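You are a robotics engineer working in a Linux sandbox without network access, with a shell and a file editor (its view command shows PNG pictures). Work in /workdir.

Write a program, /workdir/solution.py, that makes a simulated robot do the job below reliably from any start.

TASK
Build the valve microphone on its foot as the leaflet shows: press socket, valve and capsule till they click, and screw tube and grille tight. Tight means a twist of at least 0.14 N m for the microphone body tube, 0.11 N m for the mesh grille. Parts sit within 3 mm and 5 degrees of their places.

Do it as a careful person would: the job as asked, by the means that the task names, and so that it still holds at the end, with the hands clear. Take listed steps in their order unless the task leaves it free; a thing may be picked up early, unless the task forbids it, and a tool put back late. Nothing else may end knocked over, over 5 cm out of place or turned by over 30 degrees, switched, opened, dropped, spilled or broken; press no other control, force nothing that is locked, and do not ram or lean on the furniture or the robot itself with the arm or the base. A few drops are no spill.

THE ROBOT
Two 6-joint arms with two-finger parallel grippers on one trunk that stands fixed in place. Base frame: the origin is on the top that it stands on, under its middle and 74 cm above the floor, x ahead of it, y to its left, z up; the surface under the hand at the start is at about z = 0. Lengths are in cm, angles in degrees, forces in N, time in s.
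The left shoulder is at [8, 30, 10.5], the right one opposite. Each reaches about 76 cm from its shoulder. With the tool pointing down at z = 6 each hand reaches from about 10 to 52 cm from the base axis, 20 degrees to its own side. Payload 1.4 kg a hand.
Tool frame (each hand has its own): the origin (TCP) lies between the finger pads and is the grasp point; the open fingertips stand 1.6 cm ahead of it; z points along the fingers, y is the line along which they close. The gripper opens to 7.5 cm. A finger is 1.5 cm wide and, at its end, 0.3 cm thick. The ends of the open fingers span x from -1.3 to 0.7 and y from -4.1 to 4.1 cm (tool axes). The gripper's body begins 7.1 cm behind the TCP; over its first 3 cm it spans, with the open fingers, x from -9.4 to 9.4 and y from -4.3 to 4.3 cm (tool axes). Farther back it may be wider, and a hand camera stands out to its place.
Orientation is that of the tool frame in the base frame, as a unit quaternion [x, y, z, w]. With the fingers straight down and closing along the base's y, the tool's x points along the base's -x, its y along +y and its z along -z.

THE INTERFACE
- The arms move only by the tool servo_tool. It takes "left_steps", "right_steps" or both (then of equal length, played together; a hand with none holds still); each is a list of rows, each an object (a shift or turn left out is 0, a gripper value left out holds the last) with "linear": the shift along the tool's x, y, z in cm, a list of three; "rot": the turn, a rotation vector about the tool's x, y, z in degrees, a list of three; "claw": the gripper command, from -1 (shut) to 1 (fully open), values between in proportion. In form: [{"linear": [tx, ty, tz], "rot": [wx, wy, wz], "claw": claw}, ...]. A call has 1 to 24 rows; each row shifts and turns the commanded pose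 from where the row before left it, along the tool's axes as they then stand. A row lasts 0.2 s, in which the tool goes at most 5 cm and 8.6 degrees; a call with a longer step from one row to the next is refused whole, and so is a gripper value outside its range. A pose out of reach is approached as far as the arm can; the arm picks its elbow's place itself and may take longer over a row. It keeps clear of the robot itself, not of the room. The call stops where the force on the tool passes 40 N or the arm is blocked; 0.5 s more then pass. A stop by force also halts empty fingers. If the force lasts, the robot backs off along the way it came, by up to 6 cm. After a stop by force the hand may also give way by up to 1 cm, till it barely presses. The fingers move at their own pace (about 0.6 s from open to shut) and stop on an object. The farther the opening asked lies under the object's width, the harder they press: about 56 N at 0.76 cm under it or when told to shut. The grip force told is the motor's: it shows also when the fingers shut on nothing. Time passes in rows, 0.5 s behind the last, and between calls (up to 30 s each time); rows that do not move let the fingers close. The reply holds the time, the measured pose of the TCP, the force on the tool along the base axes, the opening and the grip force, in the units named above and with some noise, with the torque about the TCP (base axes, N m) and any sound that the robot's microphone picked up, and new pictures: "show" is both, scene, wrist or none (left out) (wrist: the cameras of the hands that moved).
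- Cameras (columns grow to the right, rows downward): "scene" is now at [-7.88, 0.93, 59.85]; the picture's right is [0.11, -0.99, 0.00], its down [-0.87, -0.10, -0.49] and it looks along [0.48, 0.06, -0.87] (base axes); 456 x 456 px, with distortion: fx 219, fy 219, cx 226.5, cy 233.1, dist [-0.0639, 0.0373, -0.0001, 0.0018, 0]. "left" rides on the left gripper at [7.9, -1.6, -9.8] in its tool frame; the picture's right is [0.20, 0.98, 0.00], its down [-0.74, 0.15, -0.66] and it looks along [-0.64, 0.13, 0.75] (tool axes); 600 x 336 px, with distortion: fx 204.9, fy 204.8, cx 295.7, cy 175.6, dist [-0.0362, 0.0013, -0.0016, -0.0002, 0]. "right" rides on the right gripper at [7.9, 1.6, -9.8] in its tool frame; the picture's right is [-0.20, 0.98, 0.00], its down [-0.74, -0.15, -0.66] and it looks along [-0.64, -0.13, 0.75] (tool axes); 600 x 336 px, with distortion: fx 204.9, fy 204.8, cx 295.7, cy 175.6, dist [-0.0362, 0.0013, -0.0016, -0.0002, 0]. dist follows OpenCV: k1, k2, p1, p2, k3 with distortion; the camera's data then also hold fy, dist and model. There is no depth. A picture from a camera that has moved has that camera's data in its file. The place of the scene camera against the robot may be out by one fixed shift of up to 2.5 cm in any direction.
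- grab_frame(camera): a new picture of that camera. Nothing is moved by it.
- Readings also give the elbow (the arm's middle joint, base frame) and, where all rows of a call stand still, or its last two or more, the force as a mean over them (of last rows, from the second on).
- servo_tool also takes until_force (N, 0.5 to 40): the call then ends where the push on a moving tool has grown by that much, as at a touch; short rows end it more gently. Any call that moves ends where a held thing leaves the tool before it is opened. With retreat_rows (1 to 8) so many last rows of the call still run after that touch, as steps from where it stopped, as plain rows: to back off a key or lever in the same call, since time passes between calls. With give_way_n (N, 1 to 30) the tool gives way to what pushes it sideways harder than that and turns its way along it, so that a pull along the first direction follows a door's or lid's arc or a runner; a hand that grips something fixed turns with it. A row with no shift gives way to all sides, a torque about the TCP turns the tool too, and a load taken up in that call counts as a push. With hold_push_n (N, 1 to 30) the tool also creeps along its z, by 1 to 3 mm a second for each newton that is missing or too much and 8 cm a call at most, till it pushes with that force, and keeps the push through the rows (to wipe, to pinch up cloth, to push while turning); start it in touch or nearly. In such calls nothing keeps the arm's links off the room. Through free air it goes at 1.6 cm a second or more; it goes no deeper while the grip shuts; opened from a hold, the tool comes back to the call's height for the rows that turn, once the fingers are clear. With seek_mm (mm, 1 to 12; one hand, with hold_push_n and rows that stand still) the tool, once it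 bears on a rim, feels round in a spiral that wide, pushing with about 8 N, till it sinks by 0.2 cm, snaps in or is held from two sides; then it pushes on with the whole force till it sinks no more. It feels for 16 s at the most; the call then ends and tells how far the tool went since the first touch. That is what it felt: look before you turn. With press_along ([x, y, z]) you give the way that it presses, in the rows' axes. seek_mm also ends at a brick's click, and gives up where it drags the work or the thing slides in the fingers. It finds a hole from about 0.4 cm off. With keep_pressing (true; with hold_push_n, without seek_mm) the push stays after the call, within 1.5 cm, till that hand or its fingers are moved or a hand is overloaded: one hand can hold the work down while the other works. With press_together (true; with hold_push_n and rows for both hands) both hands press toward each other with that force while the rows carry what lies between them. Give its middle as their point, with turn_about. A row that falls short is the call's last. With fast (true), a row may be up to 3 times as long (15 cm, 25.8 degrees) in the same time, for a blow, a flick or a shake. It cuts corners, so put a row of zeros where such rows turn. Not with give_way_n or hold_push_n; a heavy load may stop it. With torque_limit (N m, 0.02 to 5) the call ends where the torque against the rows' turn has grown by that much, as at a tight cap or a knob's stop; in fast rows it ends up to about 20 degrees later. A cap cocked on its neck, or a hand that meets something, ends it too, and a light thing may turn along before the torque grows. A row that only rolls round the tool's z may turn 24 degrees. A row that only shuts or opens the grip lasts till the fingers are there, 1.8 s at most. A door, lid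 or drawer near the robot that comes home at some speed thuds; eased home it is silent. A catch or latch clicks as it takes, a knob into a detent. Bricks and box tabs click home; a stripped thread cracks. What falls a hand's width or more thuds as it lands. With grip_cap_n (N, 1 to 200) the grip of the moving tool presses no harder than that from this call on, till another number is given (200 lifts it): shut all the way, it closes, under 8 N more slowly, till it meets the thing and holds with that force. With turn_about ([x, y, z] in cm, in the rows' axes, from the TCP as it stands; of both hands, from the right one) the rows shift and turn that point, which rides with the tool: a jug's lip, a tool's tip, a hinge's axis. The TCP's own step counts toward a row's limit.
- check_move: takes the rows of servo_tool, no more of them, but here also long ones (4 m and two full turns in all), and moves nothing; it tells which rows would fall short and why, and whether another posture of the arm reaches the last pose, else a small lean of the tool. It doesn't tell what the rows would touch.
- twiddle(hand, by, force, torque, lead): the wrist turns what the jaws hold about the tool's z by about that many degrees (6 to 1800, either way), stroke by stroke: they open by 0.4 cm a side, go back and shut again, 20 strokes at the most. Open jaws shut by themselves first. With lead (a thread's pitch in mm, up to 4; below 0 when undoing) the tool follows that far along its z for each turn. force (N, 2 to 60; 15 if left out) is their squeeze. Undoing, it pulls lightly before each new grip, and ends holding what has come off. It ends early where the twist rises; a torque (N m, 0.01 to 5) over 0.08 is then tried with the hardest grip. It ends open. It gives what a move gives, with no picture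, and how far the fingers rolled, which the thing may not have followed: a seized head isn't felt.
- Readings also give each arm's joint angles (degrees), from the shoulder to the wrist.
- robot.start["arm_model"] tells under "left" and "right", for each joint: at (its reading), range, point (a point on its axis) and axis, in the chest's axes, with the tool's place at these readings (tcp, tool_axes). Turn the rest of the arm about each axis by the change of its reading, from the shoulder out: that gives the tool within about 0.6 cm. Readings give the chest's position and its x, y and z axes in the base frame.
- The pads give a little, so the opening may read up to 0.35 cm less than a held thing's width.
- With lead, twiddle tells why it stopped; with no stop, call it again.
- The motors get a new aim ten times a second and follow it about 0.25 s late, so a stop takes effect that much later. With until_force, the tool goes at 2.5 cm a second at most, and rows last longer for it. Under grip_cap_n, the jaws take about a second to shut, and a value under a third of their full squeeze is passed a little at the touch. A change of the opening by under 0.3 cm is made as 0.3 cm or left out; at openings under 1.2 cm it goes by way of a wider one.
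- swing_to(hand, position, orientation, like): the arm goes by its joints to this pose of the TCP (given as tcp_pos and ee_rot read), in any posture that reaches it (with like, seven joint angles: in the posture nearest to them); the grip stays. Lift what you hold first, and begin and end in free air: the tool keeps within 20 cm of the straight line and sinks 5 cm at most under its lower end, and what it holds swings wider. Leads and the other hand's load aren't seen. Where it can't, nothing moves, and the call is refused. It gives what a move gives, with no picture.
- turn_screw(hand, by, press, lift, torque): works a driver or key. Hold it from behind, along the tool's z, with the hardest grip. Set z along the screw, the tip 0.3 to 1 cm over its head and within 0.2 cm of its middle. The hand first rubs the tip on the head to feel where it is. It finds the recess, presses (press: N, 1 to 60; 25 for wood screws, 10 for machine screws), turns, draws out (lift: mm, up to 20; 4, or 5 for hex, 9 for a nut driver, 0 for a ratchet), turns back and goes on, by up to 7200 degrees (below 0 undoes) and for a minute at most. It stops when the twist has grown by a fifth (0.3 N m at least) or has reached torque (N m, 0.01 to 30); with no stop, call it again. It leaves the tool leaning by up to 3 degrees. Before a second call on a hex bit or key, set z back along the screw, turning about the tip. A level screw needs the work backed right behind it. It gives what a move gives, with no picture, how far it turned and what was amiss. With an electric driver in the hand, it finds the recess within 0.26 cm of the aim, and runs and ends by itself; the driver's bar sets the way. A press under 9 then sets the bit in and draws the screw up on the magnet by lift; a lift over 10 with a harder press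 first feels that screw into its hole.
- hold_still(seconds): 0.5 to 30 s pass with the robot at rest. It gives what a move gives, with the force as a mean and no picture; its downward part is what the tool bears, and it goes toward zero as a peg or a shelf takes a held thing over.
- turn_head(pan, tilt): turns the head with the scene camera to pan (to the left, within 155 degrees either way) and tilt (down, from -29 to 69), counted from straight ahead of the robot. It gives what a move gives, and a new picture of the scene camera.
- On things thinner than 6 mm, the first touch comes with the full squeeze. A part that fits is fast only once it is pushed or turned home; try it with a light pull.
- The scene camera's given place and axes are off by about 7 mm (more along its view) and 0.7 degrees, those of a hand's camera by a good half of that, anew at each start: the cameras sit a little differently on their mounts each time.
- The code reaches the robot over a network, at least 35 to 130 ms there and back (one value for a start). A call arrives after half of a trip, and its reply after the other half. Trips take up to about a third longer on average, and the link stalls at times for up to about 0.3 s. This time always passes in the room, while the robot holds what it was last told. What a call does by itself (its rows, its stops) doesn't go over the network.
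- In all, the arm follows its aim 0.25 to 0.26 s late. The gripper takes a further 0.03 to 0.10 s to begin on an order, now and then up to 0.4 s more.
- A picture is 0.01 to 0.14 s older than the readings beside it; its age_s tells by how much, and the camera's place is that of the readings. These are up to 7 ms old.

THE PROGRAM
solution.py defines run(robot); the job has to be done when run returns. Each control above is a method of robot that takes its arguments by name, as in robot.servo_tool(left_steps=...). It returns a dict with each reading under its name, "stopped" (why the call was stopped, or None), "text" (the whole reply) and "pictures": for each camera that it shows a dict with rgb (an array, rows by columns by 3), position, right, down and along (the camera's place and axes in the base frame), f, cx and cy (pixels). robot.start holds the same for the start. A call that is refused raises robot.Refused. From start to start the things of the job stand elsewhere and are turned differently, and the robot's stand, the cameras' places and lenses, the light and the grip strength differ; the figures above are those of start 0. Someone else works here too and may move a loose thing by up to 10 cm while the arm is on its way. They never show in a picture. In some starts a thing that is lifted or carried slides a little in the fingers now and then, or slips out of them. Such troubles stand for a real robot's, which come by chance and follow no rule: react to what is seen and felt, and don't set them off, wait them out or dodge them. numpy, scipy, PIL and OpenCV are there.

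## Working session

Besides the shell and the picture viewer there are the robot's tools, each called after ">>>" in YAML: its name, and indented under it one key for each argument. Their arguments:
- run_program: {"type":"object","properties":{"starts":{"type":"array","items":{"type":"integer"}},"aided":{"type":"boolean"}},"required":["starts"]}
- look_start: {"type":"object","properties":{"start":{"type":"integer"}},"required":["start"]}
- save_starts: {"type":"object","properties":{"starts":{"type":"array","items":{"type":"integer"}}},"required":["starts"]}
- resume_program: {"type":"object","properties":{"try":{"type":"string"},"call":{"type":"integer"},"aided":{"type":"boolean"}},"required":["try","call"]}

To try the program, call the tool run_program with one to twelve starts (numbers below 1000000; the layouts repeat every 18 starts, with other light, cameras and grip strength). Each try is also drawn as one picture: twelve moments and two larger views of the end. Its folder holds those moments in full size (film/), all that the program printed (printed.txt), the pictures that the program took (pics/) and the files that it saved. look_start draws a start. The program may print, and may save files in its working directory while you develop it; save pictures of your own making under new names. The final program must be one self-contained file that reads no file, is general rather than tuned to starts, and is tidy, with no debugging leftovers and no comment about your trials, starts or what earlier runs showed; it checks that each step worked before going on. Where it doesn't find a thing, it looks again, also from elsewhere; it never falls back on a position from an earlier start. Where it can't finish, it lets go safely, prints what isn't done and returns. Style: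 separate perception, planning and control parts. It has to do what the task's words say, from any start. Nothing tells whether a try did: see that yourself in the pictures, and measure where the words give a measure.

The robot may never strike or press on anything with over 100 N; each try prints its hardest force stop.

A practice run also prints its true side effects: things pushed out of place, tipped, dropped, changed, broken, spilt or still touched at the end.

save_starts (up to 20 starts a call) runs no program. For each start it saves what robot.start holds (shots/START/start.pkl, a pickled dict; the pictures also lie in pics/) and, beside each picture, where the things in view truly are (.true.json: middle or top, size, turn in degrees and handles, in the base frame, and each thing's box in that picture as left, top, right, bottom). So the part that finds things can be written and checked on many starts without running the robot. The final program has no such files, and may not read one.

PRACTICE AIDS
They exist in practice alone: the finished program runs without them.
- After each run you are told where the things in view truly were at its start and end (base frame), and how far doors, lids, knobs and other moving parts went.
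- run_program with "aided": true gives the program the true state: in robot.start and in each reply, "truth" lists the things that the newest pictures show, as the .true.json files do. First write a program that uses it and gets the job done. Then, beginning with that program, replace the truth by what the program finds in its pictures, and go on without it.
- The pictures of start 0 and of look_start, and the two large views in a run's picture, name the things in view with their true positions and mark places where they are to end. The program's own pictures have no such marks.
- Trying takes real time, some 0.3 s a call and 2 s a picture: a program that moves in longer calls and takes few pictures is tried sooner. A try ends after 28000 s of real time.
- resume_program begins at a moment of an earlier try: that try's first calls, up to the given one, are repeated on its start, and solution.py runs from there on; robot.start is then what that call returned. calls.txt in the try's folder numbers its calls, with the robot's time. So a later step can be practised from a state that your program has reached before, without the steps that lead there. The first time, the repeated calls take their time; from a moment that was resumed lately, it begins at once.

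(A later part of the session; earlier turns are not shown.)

```bash
cd /workdir/dev/src; cat e_find.py e_scene.py
```

```text
# ======================================================================================================
# Perception: searching for a part
# ======================================================================================================

TILTS = np.array([along(0 * Z, axis) for axis in [Z, -Z] + [heading(angle) for angle in range(0, 360, 15)]])
IN_HAND = np.array([0.2, 0.03, 0.2, 0.5, 4, 0.5])
ON_FOOT = np.array([0.2, 0.2, 0.3, 4, 4, 0])
PLACES_TRIED = 6


def is_lying(T):
    return bool(abs(T[2, 2]) < 0.6)


class Find(collections.namedtuple("Find", "score colour edges share local doubt")):
    """A pose for a part: how well colours and edges bear it out, and how much of it is in sight."""

    @property
    def sure(self):
        return self.share > 0.2 and self.edges > 0.27 and self.colour > (0.4 if self.edges < 0.42 else 0.1)

    @property
    def likely(self):
        return self.sure or (self.colour > 0.1 and self.edges > 0.35) or (self.colour > 0.6 and self.edges > 0.22)

    @property
    def refuted(self):
        return self.share > 0.3 and (self.edges < 0.14 or (self.colour < -0.05 and self.edges < 0.38))


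def best_of(finds):
    return max(finds, key=lambda find: (find.sure, find.score), default=None)


class Search:
    """Looks for one part in some canvases: first by colour over many poses, then by the edges of the best few."""

    def __init__(self, scene, part, canvases, frame=np.eye(4)):
        self.scene, self.part, self.solid, self.canvases, self.frame = scene, part, part.solid, canvases, frame
        self.half = Z * self.solid.length / 2
        self.extent = max(self.solid.radius, self.half[2]) + 0.5
        self.rng = np.random.default_rng(0)

    def weigh(self, poses, fineness):
        spacing = np.sqrt(self.solid.radius * self.solid.length) / fineness
        poses = self.frame @ poses @ self.part.squash
        return np.array([canvas.weigh(self.part.name, poses, spacing) for canvas in self.canvases])

    def judge(self, local, doubt, edges):
        each = self.weigh(local[None], 6)[..., 0]
        total, share = Weights(*each.sum(0)), (each[:, 2] / each[:, 3].clip(1e-9)).max()
        colour = total.evidence / max(total.most, 1e-9)
        T = self.frame @ local
        unusual = 0.5 * (T[2, 2] < -0.6) + 0.2 * (is_lying(T) and self.part.name not in ("tube", "valve"))
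        sight = np.sqrt(total.seen / (2 * self.solid.radius * self.solid.length))
        return Find((3 * colour + 10 * (edges - 0.25) - unusual) * sight, colour, edges, share, local, doubt)

    def fit(self, local, doubt):
        guess = Guess(local, self.part.spread(local, doubt), Guess(self.frame))
        item = Item(self.solid, guess, self.part.squash)
        sightings = [(canvas.view, item, canvas.blockers(self.part.name)) for canvas in self.canvases]
        edges = adjust(sightings, (6, 3, 2, 2))[item][0]
        find = self.judge(guess.local, doubt, edges)
        return find._replace(score=find.score - 0.02 * guess.steps @ guess.steps)

    def _with_twins(self, finds):
        """The best find, after the long parts have also been tried a little farther along and the other way round."""
        best = best_of(finds)
        if best and self.part.name in ("tube", "valve"):
            twins = [best.local @ pose(Z * shift) for shift in (-0.6, 0.6)]
            twins += [best.local @ pose(Z * (self.solid.length + shift), rot(180 * X)) for shift in (-0.6, 0, 0.6)]
            best = best_of([best] + [self.fit(twin, best.doubt) for twin in twins])
        return best

    def in_hand(self, local):
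        """The best pose between the fingers for a part that may have slid there."""
        twists = self.rng.normal(size=(300, 6)) * [0.6, 0, 0.7, 0, 10, 0] @ self.part.spread(local, np.ones(6)).T
        poses = np.array([nudged(local, twist) for twist in twists])
        ranked = poses[np.argsort(-self.weigh(poses, 4).sum(0)[0])[[0, 1, 2, 5, 9]]]
        return self._with_twins([self.fit(start, IN_HAND) for start in [local, *ranked]])

    def at_rest(self, around, within):
        """The best resting pose within so much of a place, or None."""
        spots, finds = self._spots(around, within), []
        if len(spots):
            poses = self._resting(spots)
            scores = np.where(self._free(poses), self.weigh(poses, 1.8).sum(0)[0], -np.inf)
            for share, candidates in self._candidates(poses, scores):
                if share < 0.6 and any(find.sure for find in finds):
                    break
                finds += [self.fit(T, self._doubt(T)) for T in map(self._polished, candidates)]
        best = self._with_twins(finds)
        return best_of([self.fit(T, ON_FOOT) for T in self.scene.places_on_foot(self.part)] + [best] * bool(best))

    def _spots(self, around, within):
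        """The few patches of places whose colour in the canvases speaks most for the part."""
        step = min(self.solid.radius / 2.5, 1.2)
        spots = around * [1, 1, 0] + np.mgrid[-within:within:step, -within:within:step, :1].reshape(3, -1).T
        spots = spots[self.scene.on_table(spots) & (norm((spots - around)[:, :2]) < within)]
        on_board = apply(inv(self.scene.board), spots) + Z
        spots = spots[(LEAFLET.distance(on_board) > 0) & (BESIDE_BOARD.distance(on_board) > -3)]
        votes = []
        for height in (min(self.solid.radius, self.half[2]), self.half[2]):
            points = spots + Z * (self.scene.ground(spots, self.part) + height)[:, None]
            votes.append(sum(canvas.evidence(self.part.name, points, self.solid.colours)[0]
                             * np.minimum(30 / norm(points - canvas.view.eye), 2) for canvas in self.canvases))
        votes, patches = np.max(votes, axis=0), []
        spots = spots[np.argsort(-votes)[:(votes > 0).sum()]]
        while len(spots) and len(patches) < PLACES_TRIED:
            near = norm(spots - spots[0]) < self.extent
            patches.append(spots[near][:45])
            spots = spots[~near]
        return np.concatenate(patches or [spots])

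    def _settled(self, poses, middles):
        """The poses with their middles over these places, let down till they rest on something."""
        rim = np.array([heading(angle) for angle in range(0, 360, 15)])
        hull = [Z * height + rim * radius for radius, low, high in self.solid.bulk for height in (low, high)]
        poses = poses.copy()
        poses[:, :3, 3] = middles - poses[:, :3, :3] @ self.half
        points = carried(poses, np.vstack(hull + [0 * Z]))
        poses[:, 2, 3] += (self.scene.ground(points, self.part) - points[..., 2]).max(1)
        return poses

    def _resting(self, spots):
        """The ways in which the part may rest at these places: standing, lying, or leaning over the board's edge."""
        tilts = {"foot": TILTS[:1], "transformer": np.delete(TILTS, 1, 0)}.get(self.part.name, TILTS)
        poses, middles = [np.tile(tilts, (len(spots), 1, 1))], [np.repeat(spots, len(tilts), 0)]
        on_board = apply(inv(self.scene.board), spots)
        for axis, lean in itertools.product((0, 1), (10, 20)):
            near = np.abs(np.abs(on_board[:, axis]) - BOARD_HALF[axis]) < self.solid.radius
            outward = np.sign(on_board[near, axis, None]) * self.scene.board[:3, axis]
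            poses.append(np.reshape([along(0 * Z, Z + way * np.tan(np.radians(lean))) for way in outward], (-1, 4, 4)))
            middles.append(spots[near])
        return self._settled(np.concatenate(poses), np.concatenate(middles))

    def _free(self, poses):
        middles, free = carried(poses, self.half[None])[:, 0], np.ones(len(poses), bool)
        for other in self.scene.standing():
            if self.part not in (other, other.bearer):
                free &= np.all([cylinder_distance(middles, *cylinder) > 0.1 for cylinder in other.cylinders()], axis=0)
        return free

    def _candidates(self, poses, scores):
        """Place by place: its score as a share of the best, and its best poses that stand, lean or lie either way."""
        middles, axes = carried(poses, self.half[None])[:, 0], poses[:, :3, 2]
        best, up = max(scores.max(), 0), axes[:, 2]
        for _ in range(PLACES_TRIED):
            if scores.max() <= 0.15 * best:
                return
            here = norm(middles - middles[scores.argmax()]) < self.extent
            lying, good = here & (np.abs(up) < 0.6), scores > 0.4 * scores.max()
            way = axes @ axes[np.where(lying, scores, -np.inf).argmax()]
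            kinds = (here & (up > 0.999), here & (up > 0.6) & (up < 0.999), here & (up < -0.6),
                     lying & (way > 0.7), lying & (way < -0.7), lying & (np.abs(way) < 0.7))
            yield scores.max() / best, [poses[kind][scores[kind].argmax()] for kind in kinds if (kind & good).any()]
            scores = np.where(here, -np.inf, scores)

    def _polished(self, T):
        """The best of some resting poses close to this one."""
        for spread in (1.0, 0.4):
            shifts, turns = self.rng.normal(size=(2, 30, 3)) * spread * (np.arange(30)[:, None] > 0)
            poses = np.array([pose(rotation=rot(turn * Z * 7 * is_lying(T))) @ T for turn in turns])
            poses = self._settled(poses, apply(T, self.half) + shifts * min(self.solid.radius / 4, 0.6))
            T = poses[self.weigh(poses, 3).sum(0)[0].argmax()]
        return T

    def _doubt(self, T):
        """How far a resting pose may be off, along and about the scene's axes."""
        rim = apply(T, self.half) + (self.solid.radius + 0.3) * np.array([X, Y, -X, -Y])
        flat = np.ptp(self.scene.ground(np.vstack([rim, apply(T, [0 * Z, 2 * self.half])]), self.part)) == 0
        tilt = 0.4 if flat else 6
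        return np.array([0.4, 0.4, 0.04 if flat else 0.3, tilt, tilt, 8 * is_lying(T)])
# ======================================================================================================
# Perception: where the board, the parts and the hands are
# ======================================================================================================

LARGEST_FIRST = ("foot", "tube", "foam", "grille", "socket", "capsule", "transformer", "valve")
UNREST_IN_HAND = np.array([0.05, 0.01, 0.05, 0.1, 0.7, 0.1])

Standing = collections.namedtuple("Standing", "offset height tilt")


def camera_pose(picture):
    axes = np.column_stack([picture["right"], picture["down"], picture["along"]])
    return pose(picture["position"], nearest_rotation(axes))


class Shot:
    """A picture, and how the hands stood when it was taken."""

    def __init__(self, camera, picture, hands):
        self.picture = picture
        self.hand = next((hand for hand in hands if hand.name == camera), None)
        self.stances = {hand: (hand.posture, hand.width) for hand in hands}


class Part:
    """A part of the kit. Its pose is kept in the frame of its bearer: a hand, the foot, or else the scene."""

    def __init__(self, name):
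        self.name, self.solid, self.fit, self.done, self.edges = name, SOLIDS[name], FITS.get(name), False, 0
        self.local = self.bearer = self.covariance = self.unrest = self.last_seen = None
        self.given_up = False

    @property
    def held(self):
        return self.bearer is not None and not isinstance(self.bearer, Part)

    @property
    def known(self):
        return self.bearer.known if isinstance(self.bearer, Part) else self.local is not None

    @property
    def T(self):
        return self.bearer.T @ self.local if self.bearer else self.local

    @property
    def middle(self):
        return apply(self.T, Z * self.solid.length / 2)

    @property
    def squash(self):
        """How the fingers narrow the foam while they hold it, in its own axes."""
        squash = np.eye(4)
        if self.name == "foam" and self.held:
            squash[:3, :3] -= np.outer(*[self.local[1, :3]] * 2) * max(1 - self.bearer.width / 2 / self.solid.radius, 0)
        return squash

    def spread(self, local, sigmas):
        """Twists of so much along and about the bearer's axes, turning about the part's middle."""
        twists = np.eye(6)
        twists[:3, 3:] = np.radians(cross_matrix(local[:3, 2] * self.solid.length / 2))
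        return twists * sigmas

    def put(self, local, bearer, doubt, unrest=None):
        """Sets the pose, how far off it may be, and how far it may change from one look to the next."""
        if self.local is not None and bearer is self.bearer:
            local = pose(local[:3, 3], rot(turn_between(self.local[:3, 2], local[:3, 2])) @ self.local[:3, :3])
        self.local, self.bearer, self.edges = local, bearer, 0
        if unrest is None:
            unrest = UNREST_IN_HAND if self.held else np.divide(doubt, 6)
        self.covariance, self.unrest = (s @ s.T for s in (self.spread(local, doubt), self.spread(local, unrest)))

    def lose(self):
        self.last_seen, self.local, self.bearer = self.middle, None, None

    def cylinders(self):
        T = self.T
        return [(apply(T, Z * low), T[:3, 2], radius, high - low) for radius, low, high in self.solid.bulk]


class Scene:
    """What is known of the work place. Its frame is fixed to the board as the head's camera first shows it."""

    def __init__(self, hands):
        self.hands = hands
        self.parts = {name: Part(name) for name in SOLIDS}
        self.foot = self.parts["foot"]
        self.board, self.origin, self.head_error = pose(), np.zeros(3), np.zeros(6)
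        self.canvas = None

    def standing(self):
        """The parts whose place is known and that are in no hand."""
        return [part for part in self.parts.values() if part.known and not part.held]

    def lost(self):
        return [self.parts[name] for name in LARGEST_FIRST if self.parts[name].local is None]

    def load_of(self, hand):
        return next((part for part in self.parts.values() if part.bearer is hand), None)

    def on_table(self, points):
        """Whether the points lie over the table, in front of the robot's own feet."""
        x, y = np.moveaxis((points - self.origin)[..., :2], -1, 0)
        inside = (np.abs(apply(inv(self.board), points)[..., :2]) < TABLE_HALF).all(-1)
        return inside & (x > np.select([np.abs(y) < 7, np.abs(y) > 18], [6.5, 11.5], 0))

    def ground(self, points, part):
        """The height of what the part would rest on under each point: the table, the board or the foot's plate."""
        heights = BOARD_TOP * (np.abs(apply(inv(self.board), points))[..., :2] < BOARD_HALF[:2]).all(-1)
        if part is self.foot or not self.foot.known:
            return heights
        radii, tops = self.foot.solid.corners[3:1:-1].T
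        plate = np.interp(norm((points - self.foot.T[:3, 3])[..., :2]), radii, tops, right=-9)
        return np.maximum(heights, plate + self.foot.T[2, 3])

    def places_on_foot(self, part):
        """Where the part would be if it is the next to go on and has landed on what is built."""
        if not self.foot.known or part.name != next((name for name in FITS if not self.parts[name].done), None):
            return []
        return [self.foot.T @ pose(Z * height) for height in sorted({part.fit.seat, part.fit.rest, min(part.fit.mouths)})]

    def on_foot(self, part):
        """How the part stands to the foot: how far beside its axis, how high and how tilted."""
        T = inv(self.foot.T) @ part.T
        return Standing(norm(T[:2, 3]), T[2, 3], angle_between(T[:3, 2], Z))

    def fix(self, part):
        """Notes that the part is home on the foot."""
        part.put(pose(Z * part.fit.seat), self.foot, np.array([0.04, 0.04, 0.08, 0.3, 0.3, 0]), np.zeros(6))
        part.done = True

    def find_board(self, shot):
        camera = Guess(camera_pose(shot.picture), np.diag([0.05, 0.05, 1.6, 0.7, 0.7, 0.05]))
        view = self._view(shot, camera)
        xs, ys = np.arange(0, 60, 0.5), np.arange(-55, 65, 0.5)
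        ground = np.stack([*np.meshgrid(xs, ys, indexing="ij"), np.full((len(xs), len(ys)), BOARD_TOP)], -1)
        hue = blueness(view.colours(view.project(ground)))
        hidden = np.any([thing.hides(ground.reshape(-1, 3), view.eye) for thing in view.blockers], axis=0)
        votes = np.tanh(10 * (hue - 0.04)) * (view.shows(ground) & ~hidden.reshape(hue.shape))
        tried = []
        for yaw in range(-16, 17, 2):
            patch = np.stack([*np.mgrid[-20:20.1:0.5, -38:38.1:0.5]], -1) @ rot([0, 0, yaw])[:2, :2]
            sums = cv2.filter2D(votes, -1, (np.abs(patch) < FELT_HALF[:2]).all(-1).astype(float),
                                borderType=cv2.BORDER_CONSTANT)
            tried.append((sums.max(), yaw, ground.reshape(-1, 3)[sums.argmax()] * [1, 1, 0]))
        score, yaw, middle = max(tried, key=lambda entry: entry[0])
        felt = Felt(Guess(pose(middle, rot([0, 0, yaw])), np.diag([2.0, 2, 0, 0, 0, 3])))
        support = adjust([(view, felt, view.blockers)], (14, 8, 4, 2))[felt][0]
        self.board, self.head_error = felt.guess.T, camera.spread @ camera.steps
        return support > 0.25

    def calibrate(self, shots):
        """Learns where each hand's camera sits from its fingers, then each arm's errors from the felt's outline."""
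        for hand in self.hands:
            own = [shot for shot in shots if shot.hand is hand]
            self._find_mount(hand, own)
            hand.arm.covariance[12:18, 12:18] += np.diag([1.6, 1.6, 0, 0, 0, 0.9]) ** 2
            for shot in own:
                self.locate(shot)
        shifts = [hand.arm.forward(hand.arm.home) - hand.motors.forward(hand.arm.home) for hand in self.hands]
        self.origin = np.mean(shifts, axis=0)[:3, 3] * [1, 1, 0]

    @staticmethod
    def _find_mount(hand, shots):
        spread = np.kron(np.eye(2), hand.mount[:3, :3]) @ np.diag([0.25, 0.25, 0.5, 0.25, 0.25, 0.25])
        tried = []
        for start in ((0, 0, 0), (0, 0, 1.5), (0, 0, -1.5), (0, 1.5, 0), (0, -1.5, 0), (1.5, 0, 0), (-1.5, 0, 0)):
            mount = Guess(hand.mount, spread)
            mount.move_to(np.r_[start, 0, 0, 0])
            sightings = [(View(shot.picture, mount), Fingers(Guess(pose()), shot.stances[hand][1]), []) for shot in shots]
            tried.append((sum(suit for suit, _ in adjust(sightings, (14, 8, 4, 2)).values()), mount.T))
        hand.mount = max(tried, key=lambda entry: entry[0])[1]

    def _view(self, shot, camera):
        """The view of a shot, with the robot's own parts as what may hide things."""
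        view = View(shot.picture, camera)
        view.blockers = []
        for hand, (posture, width) in shot.stances.items():
            if hand is shot.hand:
                view.blockers.append(Fingers(camera.parent, width))
            else:
                middles, radii = hand.arm.balls(posture)
                fingers = apply(hand.arm.forward(posture), finger_points(width)[::3])
                view.blockers.append(Balls(np.vstack([middles[0], fingers]), np.r_[radii, 0 * fingers[:, 0]] + 1.0))
        return view

    def view(self, shot, drift=0.1):
        """The view of a shot as the arm's errors, or the head's, are known now. The joints may have drifted since."""
        hand = shot.hand
        if hand is None:
            camera = nudged(camera_pose(shot.picture), self.head_error)
            return self._view(shot, Guess(camera, np.diag([3, 3, 3, 3, 3, 3]) * drift))
        posture = shot.stances[hand][0]
        root = root_of(hand.arm.covariance + np.diag(np.r_[[drift] * 6, [0] * 12, [drift / 5] * 3, [0] * 3]) ** 2)
        tool = Guess(hand.arm.forward(posture), hand.arm.error_twists(posture) @ root)
        tool.root = root
        return self._view(shot, Guess(hand.mount, FIXED, tool))

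    def landmarks(self):
        return [Felt(Guess(self.board)), Item(RING, Guess(self.board @ pose(RING_PLACE)))]

    def locate(self, shot):
        """Learns the arm's errors from the felt's outline alone, starting from several guesses."""
        tried, rng = [], np.random.default_rng(0)
        for attempt in range(8):
            view, felt = self.view(shot), Felt(Guess(self.board))
            tool = view.guess.parent
            doubt = np.sqrt(np.trace(tool.covariance[3:, 3:]))
            tool.move_to(rng.normal(size=len(tool.steps)) * (attempt > 0))
            suit, amount = adjust([(view, felt, view.blockers)], (40, 25, 14, 8, 4, 2) if doubt > 1.5 else (14, 8, 4, 2))[felt]
            tried.append((suit * amount - tool.steps @ tool.steps, tool))
            if suit > 0.5 and amount > 100:
                break
        score, tool = max(tried, key=lambda entry: entry[0])
        if score > 25:
            self._learn(shot.hand.arm, tool)
        return score

    @staticmethod
    def _learn(arm, tool):
        arm.set_errors(arm.errors + tool.root @ tool.steps)
        arm.covariance = tool.root @ tool.doubt @ tool.root.T

    def _fit(self, shot, reaches):
        """Fits the camera and the known parts to a shot: its view, an item for each part, and each item's support."""
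        view, items = self.view(shot), {}
        guesses = {hand: Guess(hand.arm.forward(posture), np.diag([0.2, 0.2, 0.2, 0.6, 0.6, 0.6]))
                   for hand, (posture, _) in shot.stances.items()}
        guesses.update({shot.hand: view.guess.parent, None: None})
        for part in self.parts.values():
            if part.known:
                guesses[part] = Guess(part.local, root_of(part.covariance + part.unrest), guesses[part.bearer])
                items[part] = Item(part.solid, guesses[part], part.squash)
        blockers = view.blockers + list(items.values())
        support = adjust([(view, item, blockers) for item in self.landmarks() + list(items.values())], reaches)
        return view, items, {part: support[item][0] for part, item in items.items()}

    def _canvas(self, view, items):
        canvas = Canvas(view, self)
        canvas.add("ring", self.landmarks()[1])
        for part, item in items.items():
            canvas.add(part.name, item)
        return canvas

    def canvas_of(self, shot):
        return self._canvas(*self._fit(shot, (4, 2))[:2])

    def seek(self, canvases):
        """Searches the canvases for the lost parts. A doubtful find is kept as the place to look at more closely."""
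        for part in self.lost():
            find = Search(self, part, canvases).at_rest(self.board[:3, 3], 60)
            if find and find.sure:
                part.put(find.local, None, find.doubt)
                for canvas in canvases:
                    canvas.add(part.name, Item(part.solid, Guess(part.T)))
            elif part.last_seen is None:
                part.last_seen = (find.local if find else self.board)[:3, 3]

    def _check(self, part, item, edges, closely):
        """Checks that a part is where it was fitted, and searches for it if in doubt. Tells whether it has changed."""
        search = Search(self, part, [self.canvas], item.guess.parent.T if part.held else pose())
        here = search.judge(item.guess.local if part.held else item.guess.T, None, edges)
        steady = here.likely and not (part.held and edges < 0.8 * part.edges)
        if here.share < 0.3 or (steady and not closely):
            return False
        find = search.in_hand(part.local) if part.held else search.at_rest(item.middle, 3 if here.likely else 13)
        if find and (find.sure or (part.held and not find.refuted)) and find.score > 1.05 * here.score + 0.6:
            part.put(find.local, part.bearer if part.held else None, find.doubt)
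            return True
        if here.refuted and not (part.held and part.fit.grip):
            part.lose()
            return True
        return False

    def look(self, shot, closely=None):
        """Corrects the arm's errors and the parts' poses by one picture. Returns the parts that have changed place."""
        view, items, support = self._fit(shot, (8, 4, 2, 2))
        self.canvas, changed = self._canvas(view, items), []
        for part in (self.parts[name] for name in LARGEST_FIRST):
            if not part.known or part.done or (part.held and part.bearer is not shot.hand):
                continue
            large = part.solid.radius * view.focal[0] > 6.5 * norm(part.middle - view.eye)
            before = part.T
            if large and self._check(part, items[part], support[part], part is closely):
                if not part.known or norm(apply(part.T - before, [0 * Z, Z * part.solid.length])).max() > 1.2:
                    changed.append(part)
                view, items, support = self._fit(shot, (8, 4, 2, 2))
                self.canvas = self._canvas(view, items)
        if shot.hand:
            self._learn(shot.hand.arm, view.guess.parent)
            for part, item in items.items():
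                part.local, part.covariance, part.edges = item.guess.local, item.guess.covariance, support[part]
        return changed
```

```bash
cd /workdir/dev/src; cat f_plan.py f_plan2.py
```

```text
# ======================================================================================================
# Planning: clearance and paths
# ======================================================================================================

PARKED = np.array([-35.0, -12, 90, 75, 90, 0])
RAISED = np.array([0.0, -10, 92, 80, 90, 0])
CLEAR = 1.8


class Room:
    """What one hand has to keep clear of, with its fingers at some opening and with what it carries."""

    def __init__(self, scene, hand, width, load=None, leave_out=(), other_arm=True, high=False):
        self.arm, self.scene = hand.arm, scene
        self.fixtures = [LEAFLET, BESIDE_BOARD] + [KIT_SPACE] * high
        self.points = finger_points(width) if load is None else np.vstack([finger_points(width), load])
        self.cylinders = [cylinder for part in scene.standing() if part not in leave_out for cylinder in part.cylinders()]
        self.cylinders.append((apply(scene.board, RING_PLACE), Z, RING.radius, RING.length))
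        self.cylinders.append((scene.origin, Z, 6.5, 70))
        other = hand.other
        posture = other.posture if other_arm else PARKED
        middles, radii = other.arm.balls(posture)
        fingers = apply(other.arm.forward(posture), finger_points(other.width)[::3])
        self.other_arm = Balls(np.vstack([middles[0], fingers]), np.r_[radii, np.ones(len(fingers))] + 1.5)

    def _distance(self, points):
        on_board = apply(inv(self.scene.board), points)
        distances = [points[..., 2], box_distance(on_board, pose(), BOARD_HALF + Z * BOARD_TOP)]
        distances += [fixture.distance(on_board) for fixture in self.fixtures]
        distances += [cylinder_distance(points, *cylinder) for cylinder in self.cylinders]
        return np.min(distances, axis=0)

    def clearance(self, postures):
        """For each posture, the least gap of the fingers and the load, or of the rest less an allowance."""
        postures = np.atleast_2d(postures)
        points = carried(self.arm.forward(postures), self.points)
        middles, radii = self.arm.balls(postures)
        own_base = cylinder_distance(middles[:, 11:], self.arm.base, Z, 6.0, 15.0) - radii[11:]
        bulk = np.minimum(self._distance(middles), self.other_arm.distance(middles)) - radii
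        fine = np.minimum(self._distance(points).min(1), self.other_arm.distance(points[:, ::3]).min(1))
        return np.minimum(fine, np.minimum(bulk.min(1), own_base.min(1)) - 0.6)

    def passable(self, start, end, margin):
        """Whether the straight way between two postures keeps the margin, or at least that of its ends."""
        line = np.linspace(start, end, int(np.abs(end - start).max() / 2) + 3)
        if len(line) > 12 and self.clearance(line[3:-3:4]).min() < -3:
            return False
        gaps = self.clearance(line)
        steps = np.arange(len(line))
        return bool((gaps >= np.minimum(margin, np.minimum(gaps[0] + 0.1 * steps, gaps[-1] + 0.1 * steps[::-1]) - 0.15)).all())

    def route(self, start, goal, rng, margin=CLEAR):
        """Postures from start to goal with a free straight way between each two, or None."""
        if self.passable(start, goal, margin):
            return [start, goal]
        trees = [[start]], [[goal]]
        for attempt in range(260):
            grown, met = trees[attempt % 2], trees[1 - attempt % 2]
            way = grown[rng.integers(len(grown)) if attempt > 30 else 0]
            spread = min(3 + attempt / 6, 22) * np.array([1, 0.7, 0.7, 1.2, 1, 1.5])
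            step = rng.uniform(0, 0.4) * (met[0][0] - way[-1]) + rng.normal(0, spread) + rng.uniform() * np.array([0, -12, -22, 0, 0, 0])
            via = np.clip(way[-1] + step, self.arm.limits[:, 0] + 3, self.arm.limits[:, 1] - 3)
            if self.clearance(via)[0] < margin or not self.passable(way[-1], via, margin):
                continue
            grown.append(way + [via])
            for rest in [met[0]] + sorted(met[1:], key=lambda other: norm(other[-1] - via))[:3]:
                if self.passable(via, rest[-1], margin):
                    joined = grown[-1] + rest[::-1]
                    return self._shortened(joined[::-1] if attempt % 2 else joined, margin)
        return None

    def _shortened(self, way, margin):
        for skip in range(len(way) - 1, 1, -1):
            for first in range(len(way) - skip):
                if self.passable(way[first], way[first + skip], margin):
                    return self._shortened(way[:first + 1] + way[first + skip:], margin)
        return way

    def way_out(self, posture, height=0):
        """A straight move, as a pose in the tool's axes, into free air and above some height.

        The fingers stay in their own planes, so that they slide off whatever lies between them.
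        """
        T, gap = self.arm.forward(posture), self.clearance(posture)[0]
        slants, turns = np.array(list(itertools.product(range(-75, 76, 15), (0, -2.5, 2.5)))).T
        twists = np.hstack([rot(np.outer(slants, Y)) @ -Z @ T[:3, :3].T, np.outer(turns, T[:3, 1])])
        costs, postures, found = 0.1 * np.abs(turns) + 0.002 * np.abs(slants), posture, []
        for step in range(15):
            tools = np.array([nudged(T, step * twist) for twist in twists])
            postures, reach = self.arm.inverse(tools, postures)
            gaps = self.clearance(postures)
            if step:
                possible = (reach > min(self.arm.room(posture), 2) - 0.5) & (gaps > min(gap, 0.5) - 0.15)
                costs += np.where(possible, 0.1 / gaps.clip(0.15, CLEAR) + 0.2 / reach.clip(1), np.inf)
            lowest = carried(tools, self.points)[..., 2].min(1)
            totals = costs + 3 * (CLEAR + 0.2 - gaps).clip(0) + 0.5 * (height - lowest).clip(0)
            found.append((totals.min(), inv(T) @ tools[totals.argmin()]))
            if min(total for total, _ in found) <= costs.min():
                break
        return min(found, key=lambda entry: entry[0])[1]


def pointing(yaw, pitch):
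    """The tool turned from straight down so that its camera looks toward the yaw, its fingers pitched that way."""
    return rot([0, 0, yaw]) @ rot([0, -pitch, 0]) @ DOWN


def choose_viewpoint(scene, hand, spots, wanted, rng):
    """The posture whose camera best shows the spots that are still wanted, and how well it shows each of them."""
    room = Room(scene, hand, hand.width, other_arm=False, high=True)
    postures = rng.uniform([-50, -25, 50, 20, 55, -110], [85, 30, 140, 86, 125, 110], (3000, 6))
    tools = hand.arm.forward(postures)
    seen = carried(np.linalg.inv(tools @ hand.mount), spots)
    framed = (np.abs(seen[..., :2]) < seen[..., 2:] * [1.25, 0.72]).all(-1)
    rays = spots - (tools @ hand.mount)[:, None, :3, 3]
    shown = framed * np.minimum(24 / norm(rays), 1) ** 2 * np.minimum(-1.3 * unit(rays)[..., 2], 1)
    ranked = np.argsort(-shown @ wanted)[:1000]
    ranked = ranked[room.clearance(postures[ranked]) > 2.2][:40]
    if not len(ranked):
        return None, np.zeros(len(spots))
    fingers = Fingers(Guess(pose()), hand.width)
    shown = shown[ranked] * [~fingers.hides(apply(inv(T), spots), hand.mount[:3, 3]) for T in tools[ranked]]
    best = np.argmax(shown @ wanted)
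    return postures[ranked[best]], shown[best]
# ======================================================================================================
# Planning: holds and transfers
# ======================================================================================================

FULL_OPENING = 7.5
LIFT = 2.5
ARRIVAL = 1.5
SPINS = np.array([pose(rotation=rot([0, 0, angle])) for angle in range(0, 360, 10)])

# Ways to open the fingers round a part: how much wider than it, how far askew to it, and what that costs.
TAKING_STYLES = ((2.0, 0, 0), (1.1, 0, 0.5), (2.9, 30, 1.0), (2.9, -30, 1.0))

# A hold's grasp is the part's pose in the tool. A transfer with no goal ends on the foot.
Hold = collections.namedtuple("Hold", "score part hand grasp opening posture")
Transfer = collections.namedtuple("Transfer", "score hold goal")


def best_plan(plans):
    return max((plan for plan in plans if plan and plan.score > -np.inf), key=lambda plan: plan.score, default=None)


def opening_for(part, slack=2.0):
    return min(part.fit.width + slack, FULL_OPENING)


def grasp_of(part, pitch, lying):
    """The part's pose in the tool, with the fingers pitched so much from its axis."""
    depth = max(1.6 - part.fit.width / 4, 0.4) if lying else 0.9
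    R = pointing(0, pitch).T
    return pose(Z * depth - R[:, 2] * part.fit.hold[lying], R)


def centred(part, grasp):
    """The grasp once the closing fingers have brought the part's axis midway between them."""
    contact = apply(grasp, Z * part.fit.hold[is_lying(part.T)])
    return shifted(turned_about(grasp, contact, turn_between(grasp[:3, 2], grasp[:3, 2] * [1, 0, 1])), -Y * contact[1])


def load_points(part):
    """Points round the bulk of a held part, in the tool's axes."""
    ring = np.array([heading(angle) for angle in range(0, 360, 45)])
    return apply(part.local, np.vstack([ring * radius + Z * height for radius, low, high in part.solid.bulk
                                        for height in np.linspace(low, high, int((high - low) / 2.5) + 2)]))


def aligned(tool, held, position, axis):
    """The tool's pose, turned as little as may be, that puts the held part at the position and along the axis."""
    T = tool @ held
    return pose(position, rot(turn_between(T[:3, 2], axis)) @ T[:3, :3]) @ inv(held)


def rated(room, tools, lift, allowance):
    """Rates tool poses by reach and clearance, as they are and lifted. Also gives the postures for both."""
    good = np.flatnonzero(tools[:, 2, 2] < -0.15)
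    postures, reach, gaps = np.zeros((2, len(tools), 6)), np.full(len(tools), 20.0), np.ones(len(tools))
    for raised in (0, 1):
        if len(good):
            seeds = postures[0, good] if raised else None
            postures[raised, good], spare = room.arm.inverse(pose(Z * lift * raised) @ tools[good], seeds)
            reach[good] = np.minimum(reach[good], spare)
            good = good[spare > 2]
        if len(good):
            gaps[good] = np.minimum(gaps[good], room.clearance(postures[raised, good]) + allowance)
            good = good[gaps[good] > 0.12]
    scores = np.full(len(tools), -np.inf)
    scores[good] = -4 / reach[good] - 0.15 / gaps[good] - 0.3 * (postures[0, good, 5] / 110) ** 2
    return scores, postures[0], postures[1]


def level_hold(tools, lying):
    """Whether each tool comes from above, its fingers side by side if the part lies."""
    return (tools[:, 2, 2] < -0.5) & (np.abs(tools[:, 2, 1]) < (0.18 if lying else 1))


class Planner:
    """Chooses holds and places. Chance blurs the scores a little, so that a plan that failed is not simply repeated."""

    def __init__(self, scene, rng):
        self.scene, self.rng, self.chance = scene, rng, 0.0

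    def _rated(self, hand, opening, leave_out, tools, lift):
        room = Room(self.scene, hand, opening, leave_out=leave_out, other_arm=False)
        scores, *postures = rated(room, tools, lift, 0.3 * leave_out[0].held)
        return (scores + self.chance * self.rng.normal(size=len(scores)), *postures)

    def takes(self, part, without=None):
        """The best hold on the part for each hand, pitch and opening, the best first."""
        if part.held:
            return [Hold(0, part, part.bearer, part.local, None, None)]
        holds, lying = [], is_lying(part.T)
        for hand, pitch in itertools.product(self.scene.hands, range(-144, 145, 8)):
            square = part.T @ np.linalg.inv(grasp_of(part, pitch, lying) @ SPINS)
            square = square[level_hold(square, lying)]
            for slack, skew, cost in TAKING_STYLES if len(square) else ():
                if skew and not (lying and part.name == "valve"):
                    break
                tools = turned_about(pose(), apply(part.T, Z * part.fit.hold[lying]), Z * skew) @ square
                opening = opening_for(part, slack)
                scores, postures, _ = self._rated(hand, opening, [part, without], tools, LIFT)
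                best = scores.argmax()
                holds.append(Hold(scores[best] - cost, part, hand, inv(tools[best]) @ part.T, opening, postures[best]))
                if scores[best] > -1:
                    break
        return sorted((hold for hold in holds if hold.score > -np.inf), key=lambda hold: -hold.score)

    def arrival(self, part, hand, grasp, goal):
        """How well a part so held can be put at the goal, or else on the foot, and the posture just above it."""
        onto_foot, lift = goal is None, LIFT
        if onto_foot:
            goal, lift = self.scene.foot.T @ pose(Z * part.fit.seat), max(part.fit.mouths) + ARRIVAL - part.fit.seat
        tools = goal @ SPINS @ inv(grasp)
        tools = tools[level_hold(tools, True)] if is_lying(goal) else tools
        if not len(tools):
            return -np.inf, None
        scores, _, arrivals = self._rated(hand, opening_for(part, 1.0), [part], tools, lift)
        pitch = np.degrees(np.arctan2(-grasp[0, 2], -grasp[2, 2]))
        awkward = ((pitch - 12) / 70) ** 2 + (pitch < -10) if onto_foot else 0
        return scores.max() - awkward, arrivals[scores.argmax()]

    def _transfer(self, holds, goal):
        best = None
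        for hold in holds:
            if best is None or hold.score - 0.35 > best.score:
                score = hold.score + self.arrival(hold.part, hold.hand, centred(hold.part, hold.grasp), goal)[0]
                best = best_plan([best, Transfer(score, hold, goal)])
        return best

    def _resting_places(self, part, lying):
        """Poses for the part on the board, well clear of the other things, with a score for how clear they are."""
        board, radius, length = self.scene.board, part.solid.radius, part.solid.length
        spots = apply(board, [(x, y, BOARD_TOP) for x in range(-8, 9, 2) for y in range(-28, 29, 2)])
        if lying:
            places = np.array([along(spot + Z * radius - heading(yaw) * length / 2, heading(yaw))
                               for spot in spots for yaw in range(0, 360, 20)])
        else:
            places = np.array([pose(spot) for spot in spots])
        core = carried(places, np.linspace(0 * Z, length * Z, 5))
        cylinders = Room(self.scene, self.scene.hands[0], 0, leave_out=[part]).cylinders
        gaps = np.min([cylinder_distance(core, *cylinder).min(1) for cylinder in cylinders], axis=0) - radius
        gaps = np.minimum(gaps, (FELT_HALF[:2] - np.abs(apply(inv(board), core)[..., :2])).min((1, 2)) - 0.5)
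        places, gaps = places[gaps > 1.5], gaps[gaps > 1.5]
        return places, -2 / gaps.clip(0, 5) - 0.01 * norm(places[:, :3, 3] - part.T[:3, 3])

    def _to_one_of(self, holds, places, merits):
        """A transfer to the best of the places that the holds can serve, and that place's index."""
        tried, found = [], []
        for index in np.argsort(-merits)[:(merits > -np.inf).sum()]:
            if all(norm(difference(places[index], other) / [5, 5, 5, 30, 30, 30]) > 1 for other in tried):
                tried.append(places[index])
                plan = self._transfer(holds, places[index])
                found += [(plan.score + merits[index], plan, index)] if plan else []
                if len(tried) >= (8 if found else 40):
                    break
        return max(found, key=lambda entry: entry[0])[1:] if found else (None, None)

    def _relay(self, part, holds):
        """A transfer that lays the part down where it can be taken well for the foot, scored as that second take."""
        plans = []
        for lying in (True, False) if part.name != "valve" else (True,):
            places, merits = self._resting_places(part, lying)
            seconds = np.full(len(places), -np.inf)
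            for hand, pitch in itertools.product(self.scene.hands, (48, 56, 64) if lying else (16, 32)):
                grasp = grasp_of(part, pitch, lying)
                score = self.arrival(part, hand, grasp, None)[0]
                if score > -np.inf and len(places):
                    turns = [bearing(-T[2] if lying else T[:3, 3] - hand.arm.base) for T in places]
                    tools = places @ np.array([pose(rotation=rot(turn * Z)) for turn in turns]) @ inv(grasp)
                    seconds = np.maximum(seconds, score + self._rated(hand, opening_for(part), [part], tools, LIFT)[0])
            plan, index = self._to_one_of(holds, places, seconds + merits)
            plans.append(plan and plan._replace(score=seconds[index] + min(plan.score + 2.5, 0)))
        return best_plan(plans)

    def stow(self, part, away_from=None):
        """A transfer of the part to any free place."""
        holds, plans = self.takes(part), []
        for lying in (True, False) if part.name != "valve" else (True,):
            places, merits = self._resting_places(part, lying)
            if away_from and away_from.known:
                merits = np.where(norm(carried(places, Z[None] * part.solid.length / 2)[:, 0] - away_from.middle) > 13, merits, -np.inf)
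            plan = self._to_one_of(holds, places, merits)[0]
            plans.append(plan and plan._replace(score=plan.score - lying))
        return best_plan(plans)

    def fetch(self, part):
        """The next transfer toward getting the part onto the foot: straight there, by a stop, or of a part in its way."""
        holds = self.takes(part)
        direct = self._transfer(holds, None)
        if direct and direct.score > -2.5 - 3 * self.chance:
            return direct
        relay = self._relay(part, holds) if holds else None
        best = best_plan([direct, relay and relay._replace(score=relay.score - 0.7)])
        if part.held or (best and best.score > -3.5):
            return best
        loose = [other for other in self.scene.standing() if other.fit and not other.done and other is not part]
        for other in sorted(loose, key=lambda other: norm(other.middle - part.middle))[:3]:
            freed = self.takes(part, other)
            if freed and (not holds or freed[0].score > holds[0].score + 0.5):
                return self.stow(other, part) or best
        return best

    def stroke(self, part):
        """The best hold from above for turning a part on the foot clockwise, and how far one stroke can go."""
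        found = []
        for hand, pitch in itertools.product(self.scene.hands, range(0, 41, 8)):
            grasps, opening = grasp_of(part, pitch, False) @ SPINS, opening_for(part)
            scores, postures, _ = self._rated(hand, opening, [part], part.T @ np.linalg.inv(grasps), 0.5)
            joined = np.abs(np.roll(postures, -1, 0) - postures).max(1) < 25
            for first, count in itertools.product(range(len(grasps)), (4, 6, 9, 12)):
                span = (first + np.arange(count + 1)) % len(grasps)
                if joined[span[:-1]].all() and scores[span].min() > -np.inf:
                    score = scores[span].min() + count / 8 - pitch / 25
                    found.append((Hold(score, part, hand, grasps[first], opening, postures[first]), 10 * count))
        return max(found, key=lambda entry: entry[0].score, default=(None, 0))

    def push(self, part):
        """The best way to set the fingertips a little over the crown of a part, to press it home."""
        holds, (crown, opening) = [], part.fit.crown
        for hand, pitch in itertools.product(self.scene.hands, range(0, 49, 8)):
            R = pointing(0, pitch).T
            grasps = pose([-0.45 * (pitch > 0), 0, 1.6] - R[:, 2] * (crown + 0.6), R) @ SPINS
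            scores, postures, _ = self._rated(hand, opening, [part], part.T @ np.linalg.inv(grasps), 0.5)
            best = scores.argmax()
            holds.append(Hold(scores[best] - pitch / 25, part, hand, grasps[best], opening, postures[best]))
        return best_plan(holds)
```

```bash
cd /workdir/dev/src; cat g_hand.py
```

```text
# ======================================================================================================
# Control: the two hands
# ======================================================================================================

REST = {"linear": [0, 0, 0]}
STIFFNESS = np.array([80.0, 80, 80, 10, 10, 10])
SHOULDER = 1


class Trouble(Exception):
    """A step did not work out."""


class Body:
    """The robot and its latest reply."""

    def __init__(self, robot):
        self.robot, self.reply, self.clicks = robot, robot.start, 0
        self.left, self.right = self.hands = [Hand(self, name) for name in ("left", "right")]
        self.left.other, self.right.other = self.right, self.left

    def call(self, control, **arguments):
        try:
            self.reply = getattr(self.robot, control)(**arguments)
        except self.robot.Refused as refusal:
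            raise Trouble(f"the robot refused a call: {refusal}")
        self.clicks += any(line.startswith("heard") and ("snap" in line or "click" in line)
                           for line in self.reply["text"].splitlines())
        for hand in self.hands:
            hand.read(self.reply)
        return self.reply

    def shoot(self, camera):
        hand = next((hand for hand in self.hands if hand.name == camera), None)
        reply = hand.servo([REST], show="wrist") if hand else self.left.servo([REST], show="scene")
        return Shot(camera, reply["pictures"][camera], self.hands)


class Lag:
    """How far each joint stays behind its command: a sag, and friction against the way it last turned."""

    def __init__(self):
        self.values = np.column_stack([np.zeros(6), [0.4, 0.8, 0.75, 0.55, 0.55, 0.6]])
        self.covariance = np.tile(np.diag([0.3, 0.1]) ** 2, (6, 1, 1))

    def expected(self, ways):
        return self.values[:, 0] + ways * self.values[:, 1]

    def doubt(self, sag):
        self.covariance[:, 0, 0] += np.square(sag)

    def learn(self, ways, lags):
        """Takes in the lags of the joints that have turned; a way of 0 says that one has not."""
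        rows = np.column_stack([np.abs(ways), ways])
        spread = np.einsum("jab,jb->ja", self.covariance, rows)
        gains = spread / ((spread * rows).sum(1, keepdims=True) + 0.16 ** 2)
        self.values += gains * (lags - self.expected(ways))[:, None]
        self.covariance -= gains[:, :, None] * spread[:, None, :]


class Hand:
    """Moves one arm. It keeps track of its command, of the joints' lag and of where they stand in their play."""

    def __init__(self, body, name):
        start = body.robot.start
        self.body, self.name, self.other = body, name, None
        self.arm, self.motors = (Arm(start["arm_model"][name], np.array(start["chest position"])) for _ in range(2))
        self.q, self.play, self.lag = None, np.zeros(6), Lag()
        self.read(start)
        self.command = self.q
        self.mount = inv(self.motors.forward(self.q)) @ camera_pose(start["pictures"][name])

    def read(self, reply):
        told = pose(reply[self.name + "_tcp_pos"], Rotation.from_quat(reply[self.name + "_ee_rot"]).as_matrix())
        angles = np.array(reply[self.name + "_joint angles"])[self.arm.real]
        tools, J = self.motors.jacobians(angles)
        weighted = J[0].T * [25, 25, 25, 0.5, 0.5, 0.5]
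        q = angles + np.linalg.solve(weighted @ J[0] + np.eye(6), weighted @ difference(told, tools[0]))
        if self.q is not None:
            self.play = np.clip(self.play + q - self.q, -BACKLASH, BACKLASH)
        self.q, self.width = q, reply[self.name + "_width"]
        self.squeeze, self.torque = reply[self.name + "_finger_force"], np.array(reply[self.name + "_torque"])

    @property
    def posture(self):
        return self.q - self.play

    @property
    def T(self):
        return self.arm.forward(self.posture)

    def servo(self, rows, **options):
        return self.body.call("servo_tool", **{self.name + "_steps": rows}, **options)

    def send(self, aims):
        """Sends the command through these joint angles, one set a row, and lets the arm settle."""
        tools = self.motors.forward(np.vstack([self.command, aims]))
        steps = [inv(a) @ b for a, b in zip(tools, tools[1:])]
        rows = [{"linear": step[:3, 3].tolist(), "rot": rotvec(step[:3, :3]).tolist()} for step in steps]
        stopped = self.servo(rows + [REST])["stopped"]
        self.command = aims[-1]
        if stopped:
            self.command = self.q + self.lag.expected(0)
            self.lag.doubt(1.0)
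            raise Trouble(f"the {self.name} arm was stopped: {stopped}")

    def follow(self, postures, free=True):
        """Runs through the postures, each joint led by its lag and play. Only in free air is the lag learnt."""
        aim, reached, ways = self.command, self.posture, np.zeros(6)
        for first in range(0, len(postures), 23):
            aims, before = [], self.q
            for posture in postures[first:first + 23]:
                turning = np.abs(posture - reached) > 0.1
                ways, reached = np.where(turning, np.sign(posture - reached), ways), np.where(turning, posture, reached)
                aim = np.where(turning, posture + ways * BACKLASH + self.lag.expected(ways), aim)
                aims.append(aim)
            self.send(aims)
            self.lag.doubt(0.03 + min(0.006 * np.abs(self.q - before).sum(), 0.3))
        if free:
            self.lag.learn(ways * (np.abs(self.q - before) > 0.1), self.command - self.q)

    def travel(self, way):
        """Goes along straight lines between postures, easing into and out of each."""
        for start, end in zip(way, way[1:]):
            tools = self.arm.forward(np.linspace(start, end, 9))
            turn = sum(norm(difference(b, a)[3:]) for a, b in zip(tools, tools[1:]))
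            length = norm(np.diff(tools[:, :3, 3], axis=0)).sum()
            count = int(max(length / 2.4, turn / 4.8, np.abs(end - start).max() / 5)) + 4
            pace = np.cumsum(np.minimum(np.minimum(np.arange(count) + 1, count - np.arange(count)), 3))
            self.follow(start + (end - start) * pace[:, None] / pace[-1])

    def postures_for(self, targets):
        postures, reach = self.arm.inverse(targets, self.posture)
        if reach.min() < -0.5:
            raise Trouble(f"the {self.name} hand cannot reach")
        return postures

    def glide(self, target, tolerance=0.15, tries=4, free=True):
        """Moves the tool straight to the target and corrects until its fingertips are within the tolerance."""
        for _ in range(tries):
            T = self.T
            twist = difference(target, T)
            if norm(twist[:3]) + 0.04 * norm(twist[3:]) < tolerance:
                break
            count = int(max(norm(twist[:3]) / 0.6, norm(twist[3:]) / 2.5)) + 1
            self.follow(self.postures_for([nudged(T, twist * (k + 1) / count) for k in range(count)]), free)

    def _rates(self, point):
        """How a point that rides with the tool moves, and the tool turns, for a degree of each joint."""
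        tools, J = self.arm.jacobians(self.posture)
        return J[0, :3] + np.cross(np.radians(J[0, 3:].T), point - tools[0, :3, 3]).T, J[0, 3:]

    def drop_by(self, point, depth, free=True):
        """Lowers a point that rides with the tool by the shoulder alone, so that the other joints stay where they stick."""
        turn = -depth / self._rates(point)[0][2, SHOULDER]
        self.follow(self.posture + np.outer([0.5, 1], np.eye(6)[SHOULDER] * turn), free)

    def miss(self, point, goal):
        """How far the point would pass beside the goal, were it lowered by the shoulder alone."""
        fall = self._rates(point)[0][:, SHOULDER]
        return (goal - point - fall * (goal - point)[2] / fall[2])[:2]

    def aim(self, held, goal, gap, tolerance):
        """Brings the underside of a held part the gap above the goal, on the way that drop_by takes to it.

        A joint that slips lands a little at random, so few are turned at a time, till the result is good.
        """
        for attempt in range(12):
            part = self.T @ held
            point, (moves, turns) = part[:3, 3], self._rates(part[:3, 3])
            miss, height = self.miss(point, goal), point[2] - goal[2]
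            if norm(miss) < tolerance * (1 + attempt / 12) and gap / 2 < height < 2 * gap:
                return
            sideways = moves[:2] - np.outer(moves[:2, SHOULDER], moves[2] / moves[2, SHOULDER])
            tilts = turns[:2] - np.outer(turns[:2, SHOULDER], moves[2] / moves[2, SHOULDER])
            effect, wanted = np.vstack([sideways, 0.035 * tilts]), np.r_[miss, 0.035 * turn_between(part[:3, 2], Z)[:2]]
            options = []
            for joints in itertools.chain(*(itertools.combinations((0, 2, 3, 4, 5), count) for count in (1, 2))):
                steps = np.zeros(6)
                steps[list(joints)] = np.linalg.lstsq(effect[:, joints], wanted, rcond=None)[0].clip(-3, 3)
                scatter = sum(((0.13 + BACKLASH[joint] / 3) * norm(sideways[:, joint])) ** 2 for joint in joints)
                options.append((norm(wanted - effect @ steps) ** 2 + scatter / 3, steps))
            steps = min(options, key=lambda option: option[0])[1] * (norm(miss) >= tolerance)
            rise = gap - height - moves[2] @ steps
            steps[SHOULDER] = rise / moves[2, SHOULDER] * (abs(rise) > gap / 3)
            run_up = (np.abs(steps) < 0.35) * np.sign(steps) * 0.45 * np.where(moves[2] * steps > 0, 1, -1)
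            run_up[SHOULDER] = 0
            self.follow(self.posture + np.array([steps + run_up] * 2 + [steps] * 2))

    def lean(self, target, force, point):
        """Holds the tool at the target while it presses with the force at the point, by winding up its joints."""
        posture = self.postures_for(target)[0]
        moves, _ = self._rates(point)
        torques = np.degrees(moves).T @ force / 100
        ways = np.tanh(np.degrees(torques / STIFFNESS) + posture - self.posture)
        aim = posture + self.play + self.lag.expected(ways) + np.degrees(torques / STIFFNESS)
        count = int(np.abs(aim - self.command).max() / 2) + 2
        self.send(np.linspace(self.command, aim, count + 1)[1:])

    def relax(self):
        """Takes the strain out of the joints."""
        self.lean(self.T, 0 * Z, self.T[:3, 3])

    def set_opening(self, width, force=200):
        self.servo([{"claw": float(np.clip(2 * width / FULL_OPENING - 1, -1, 1))}, REST], grip_cap_n=force)

    def shut(self, force):
        self.servo([{"claw": -1}] + [REST] * 3, grip_cap_n=force)
        self.lag.doubt(np.array([0, 0.2, 0.2, 0.5, 0.4, 0.2]))
```

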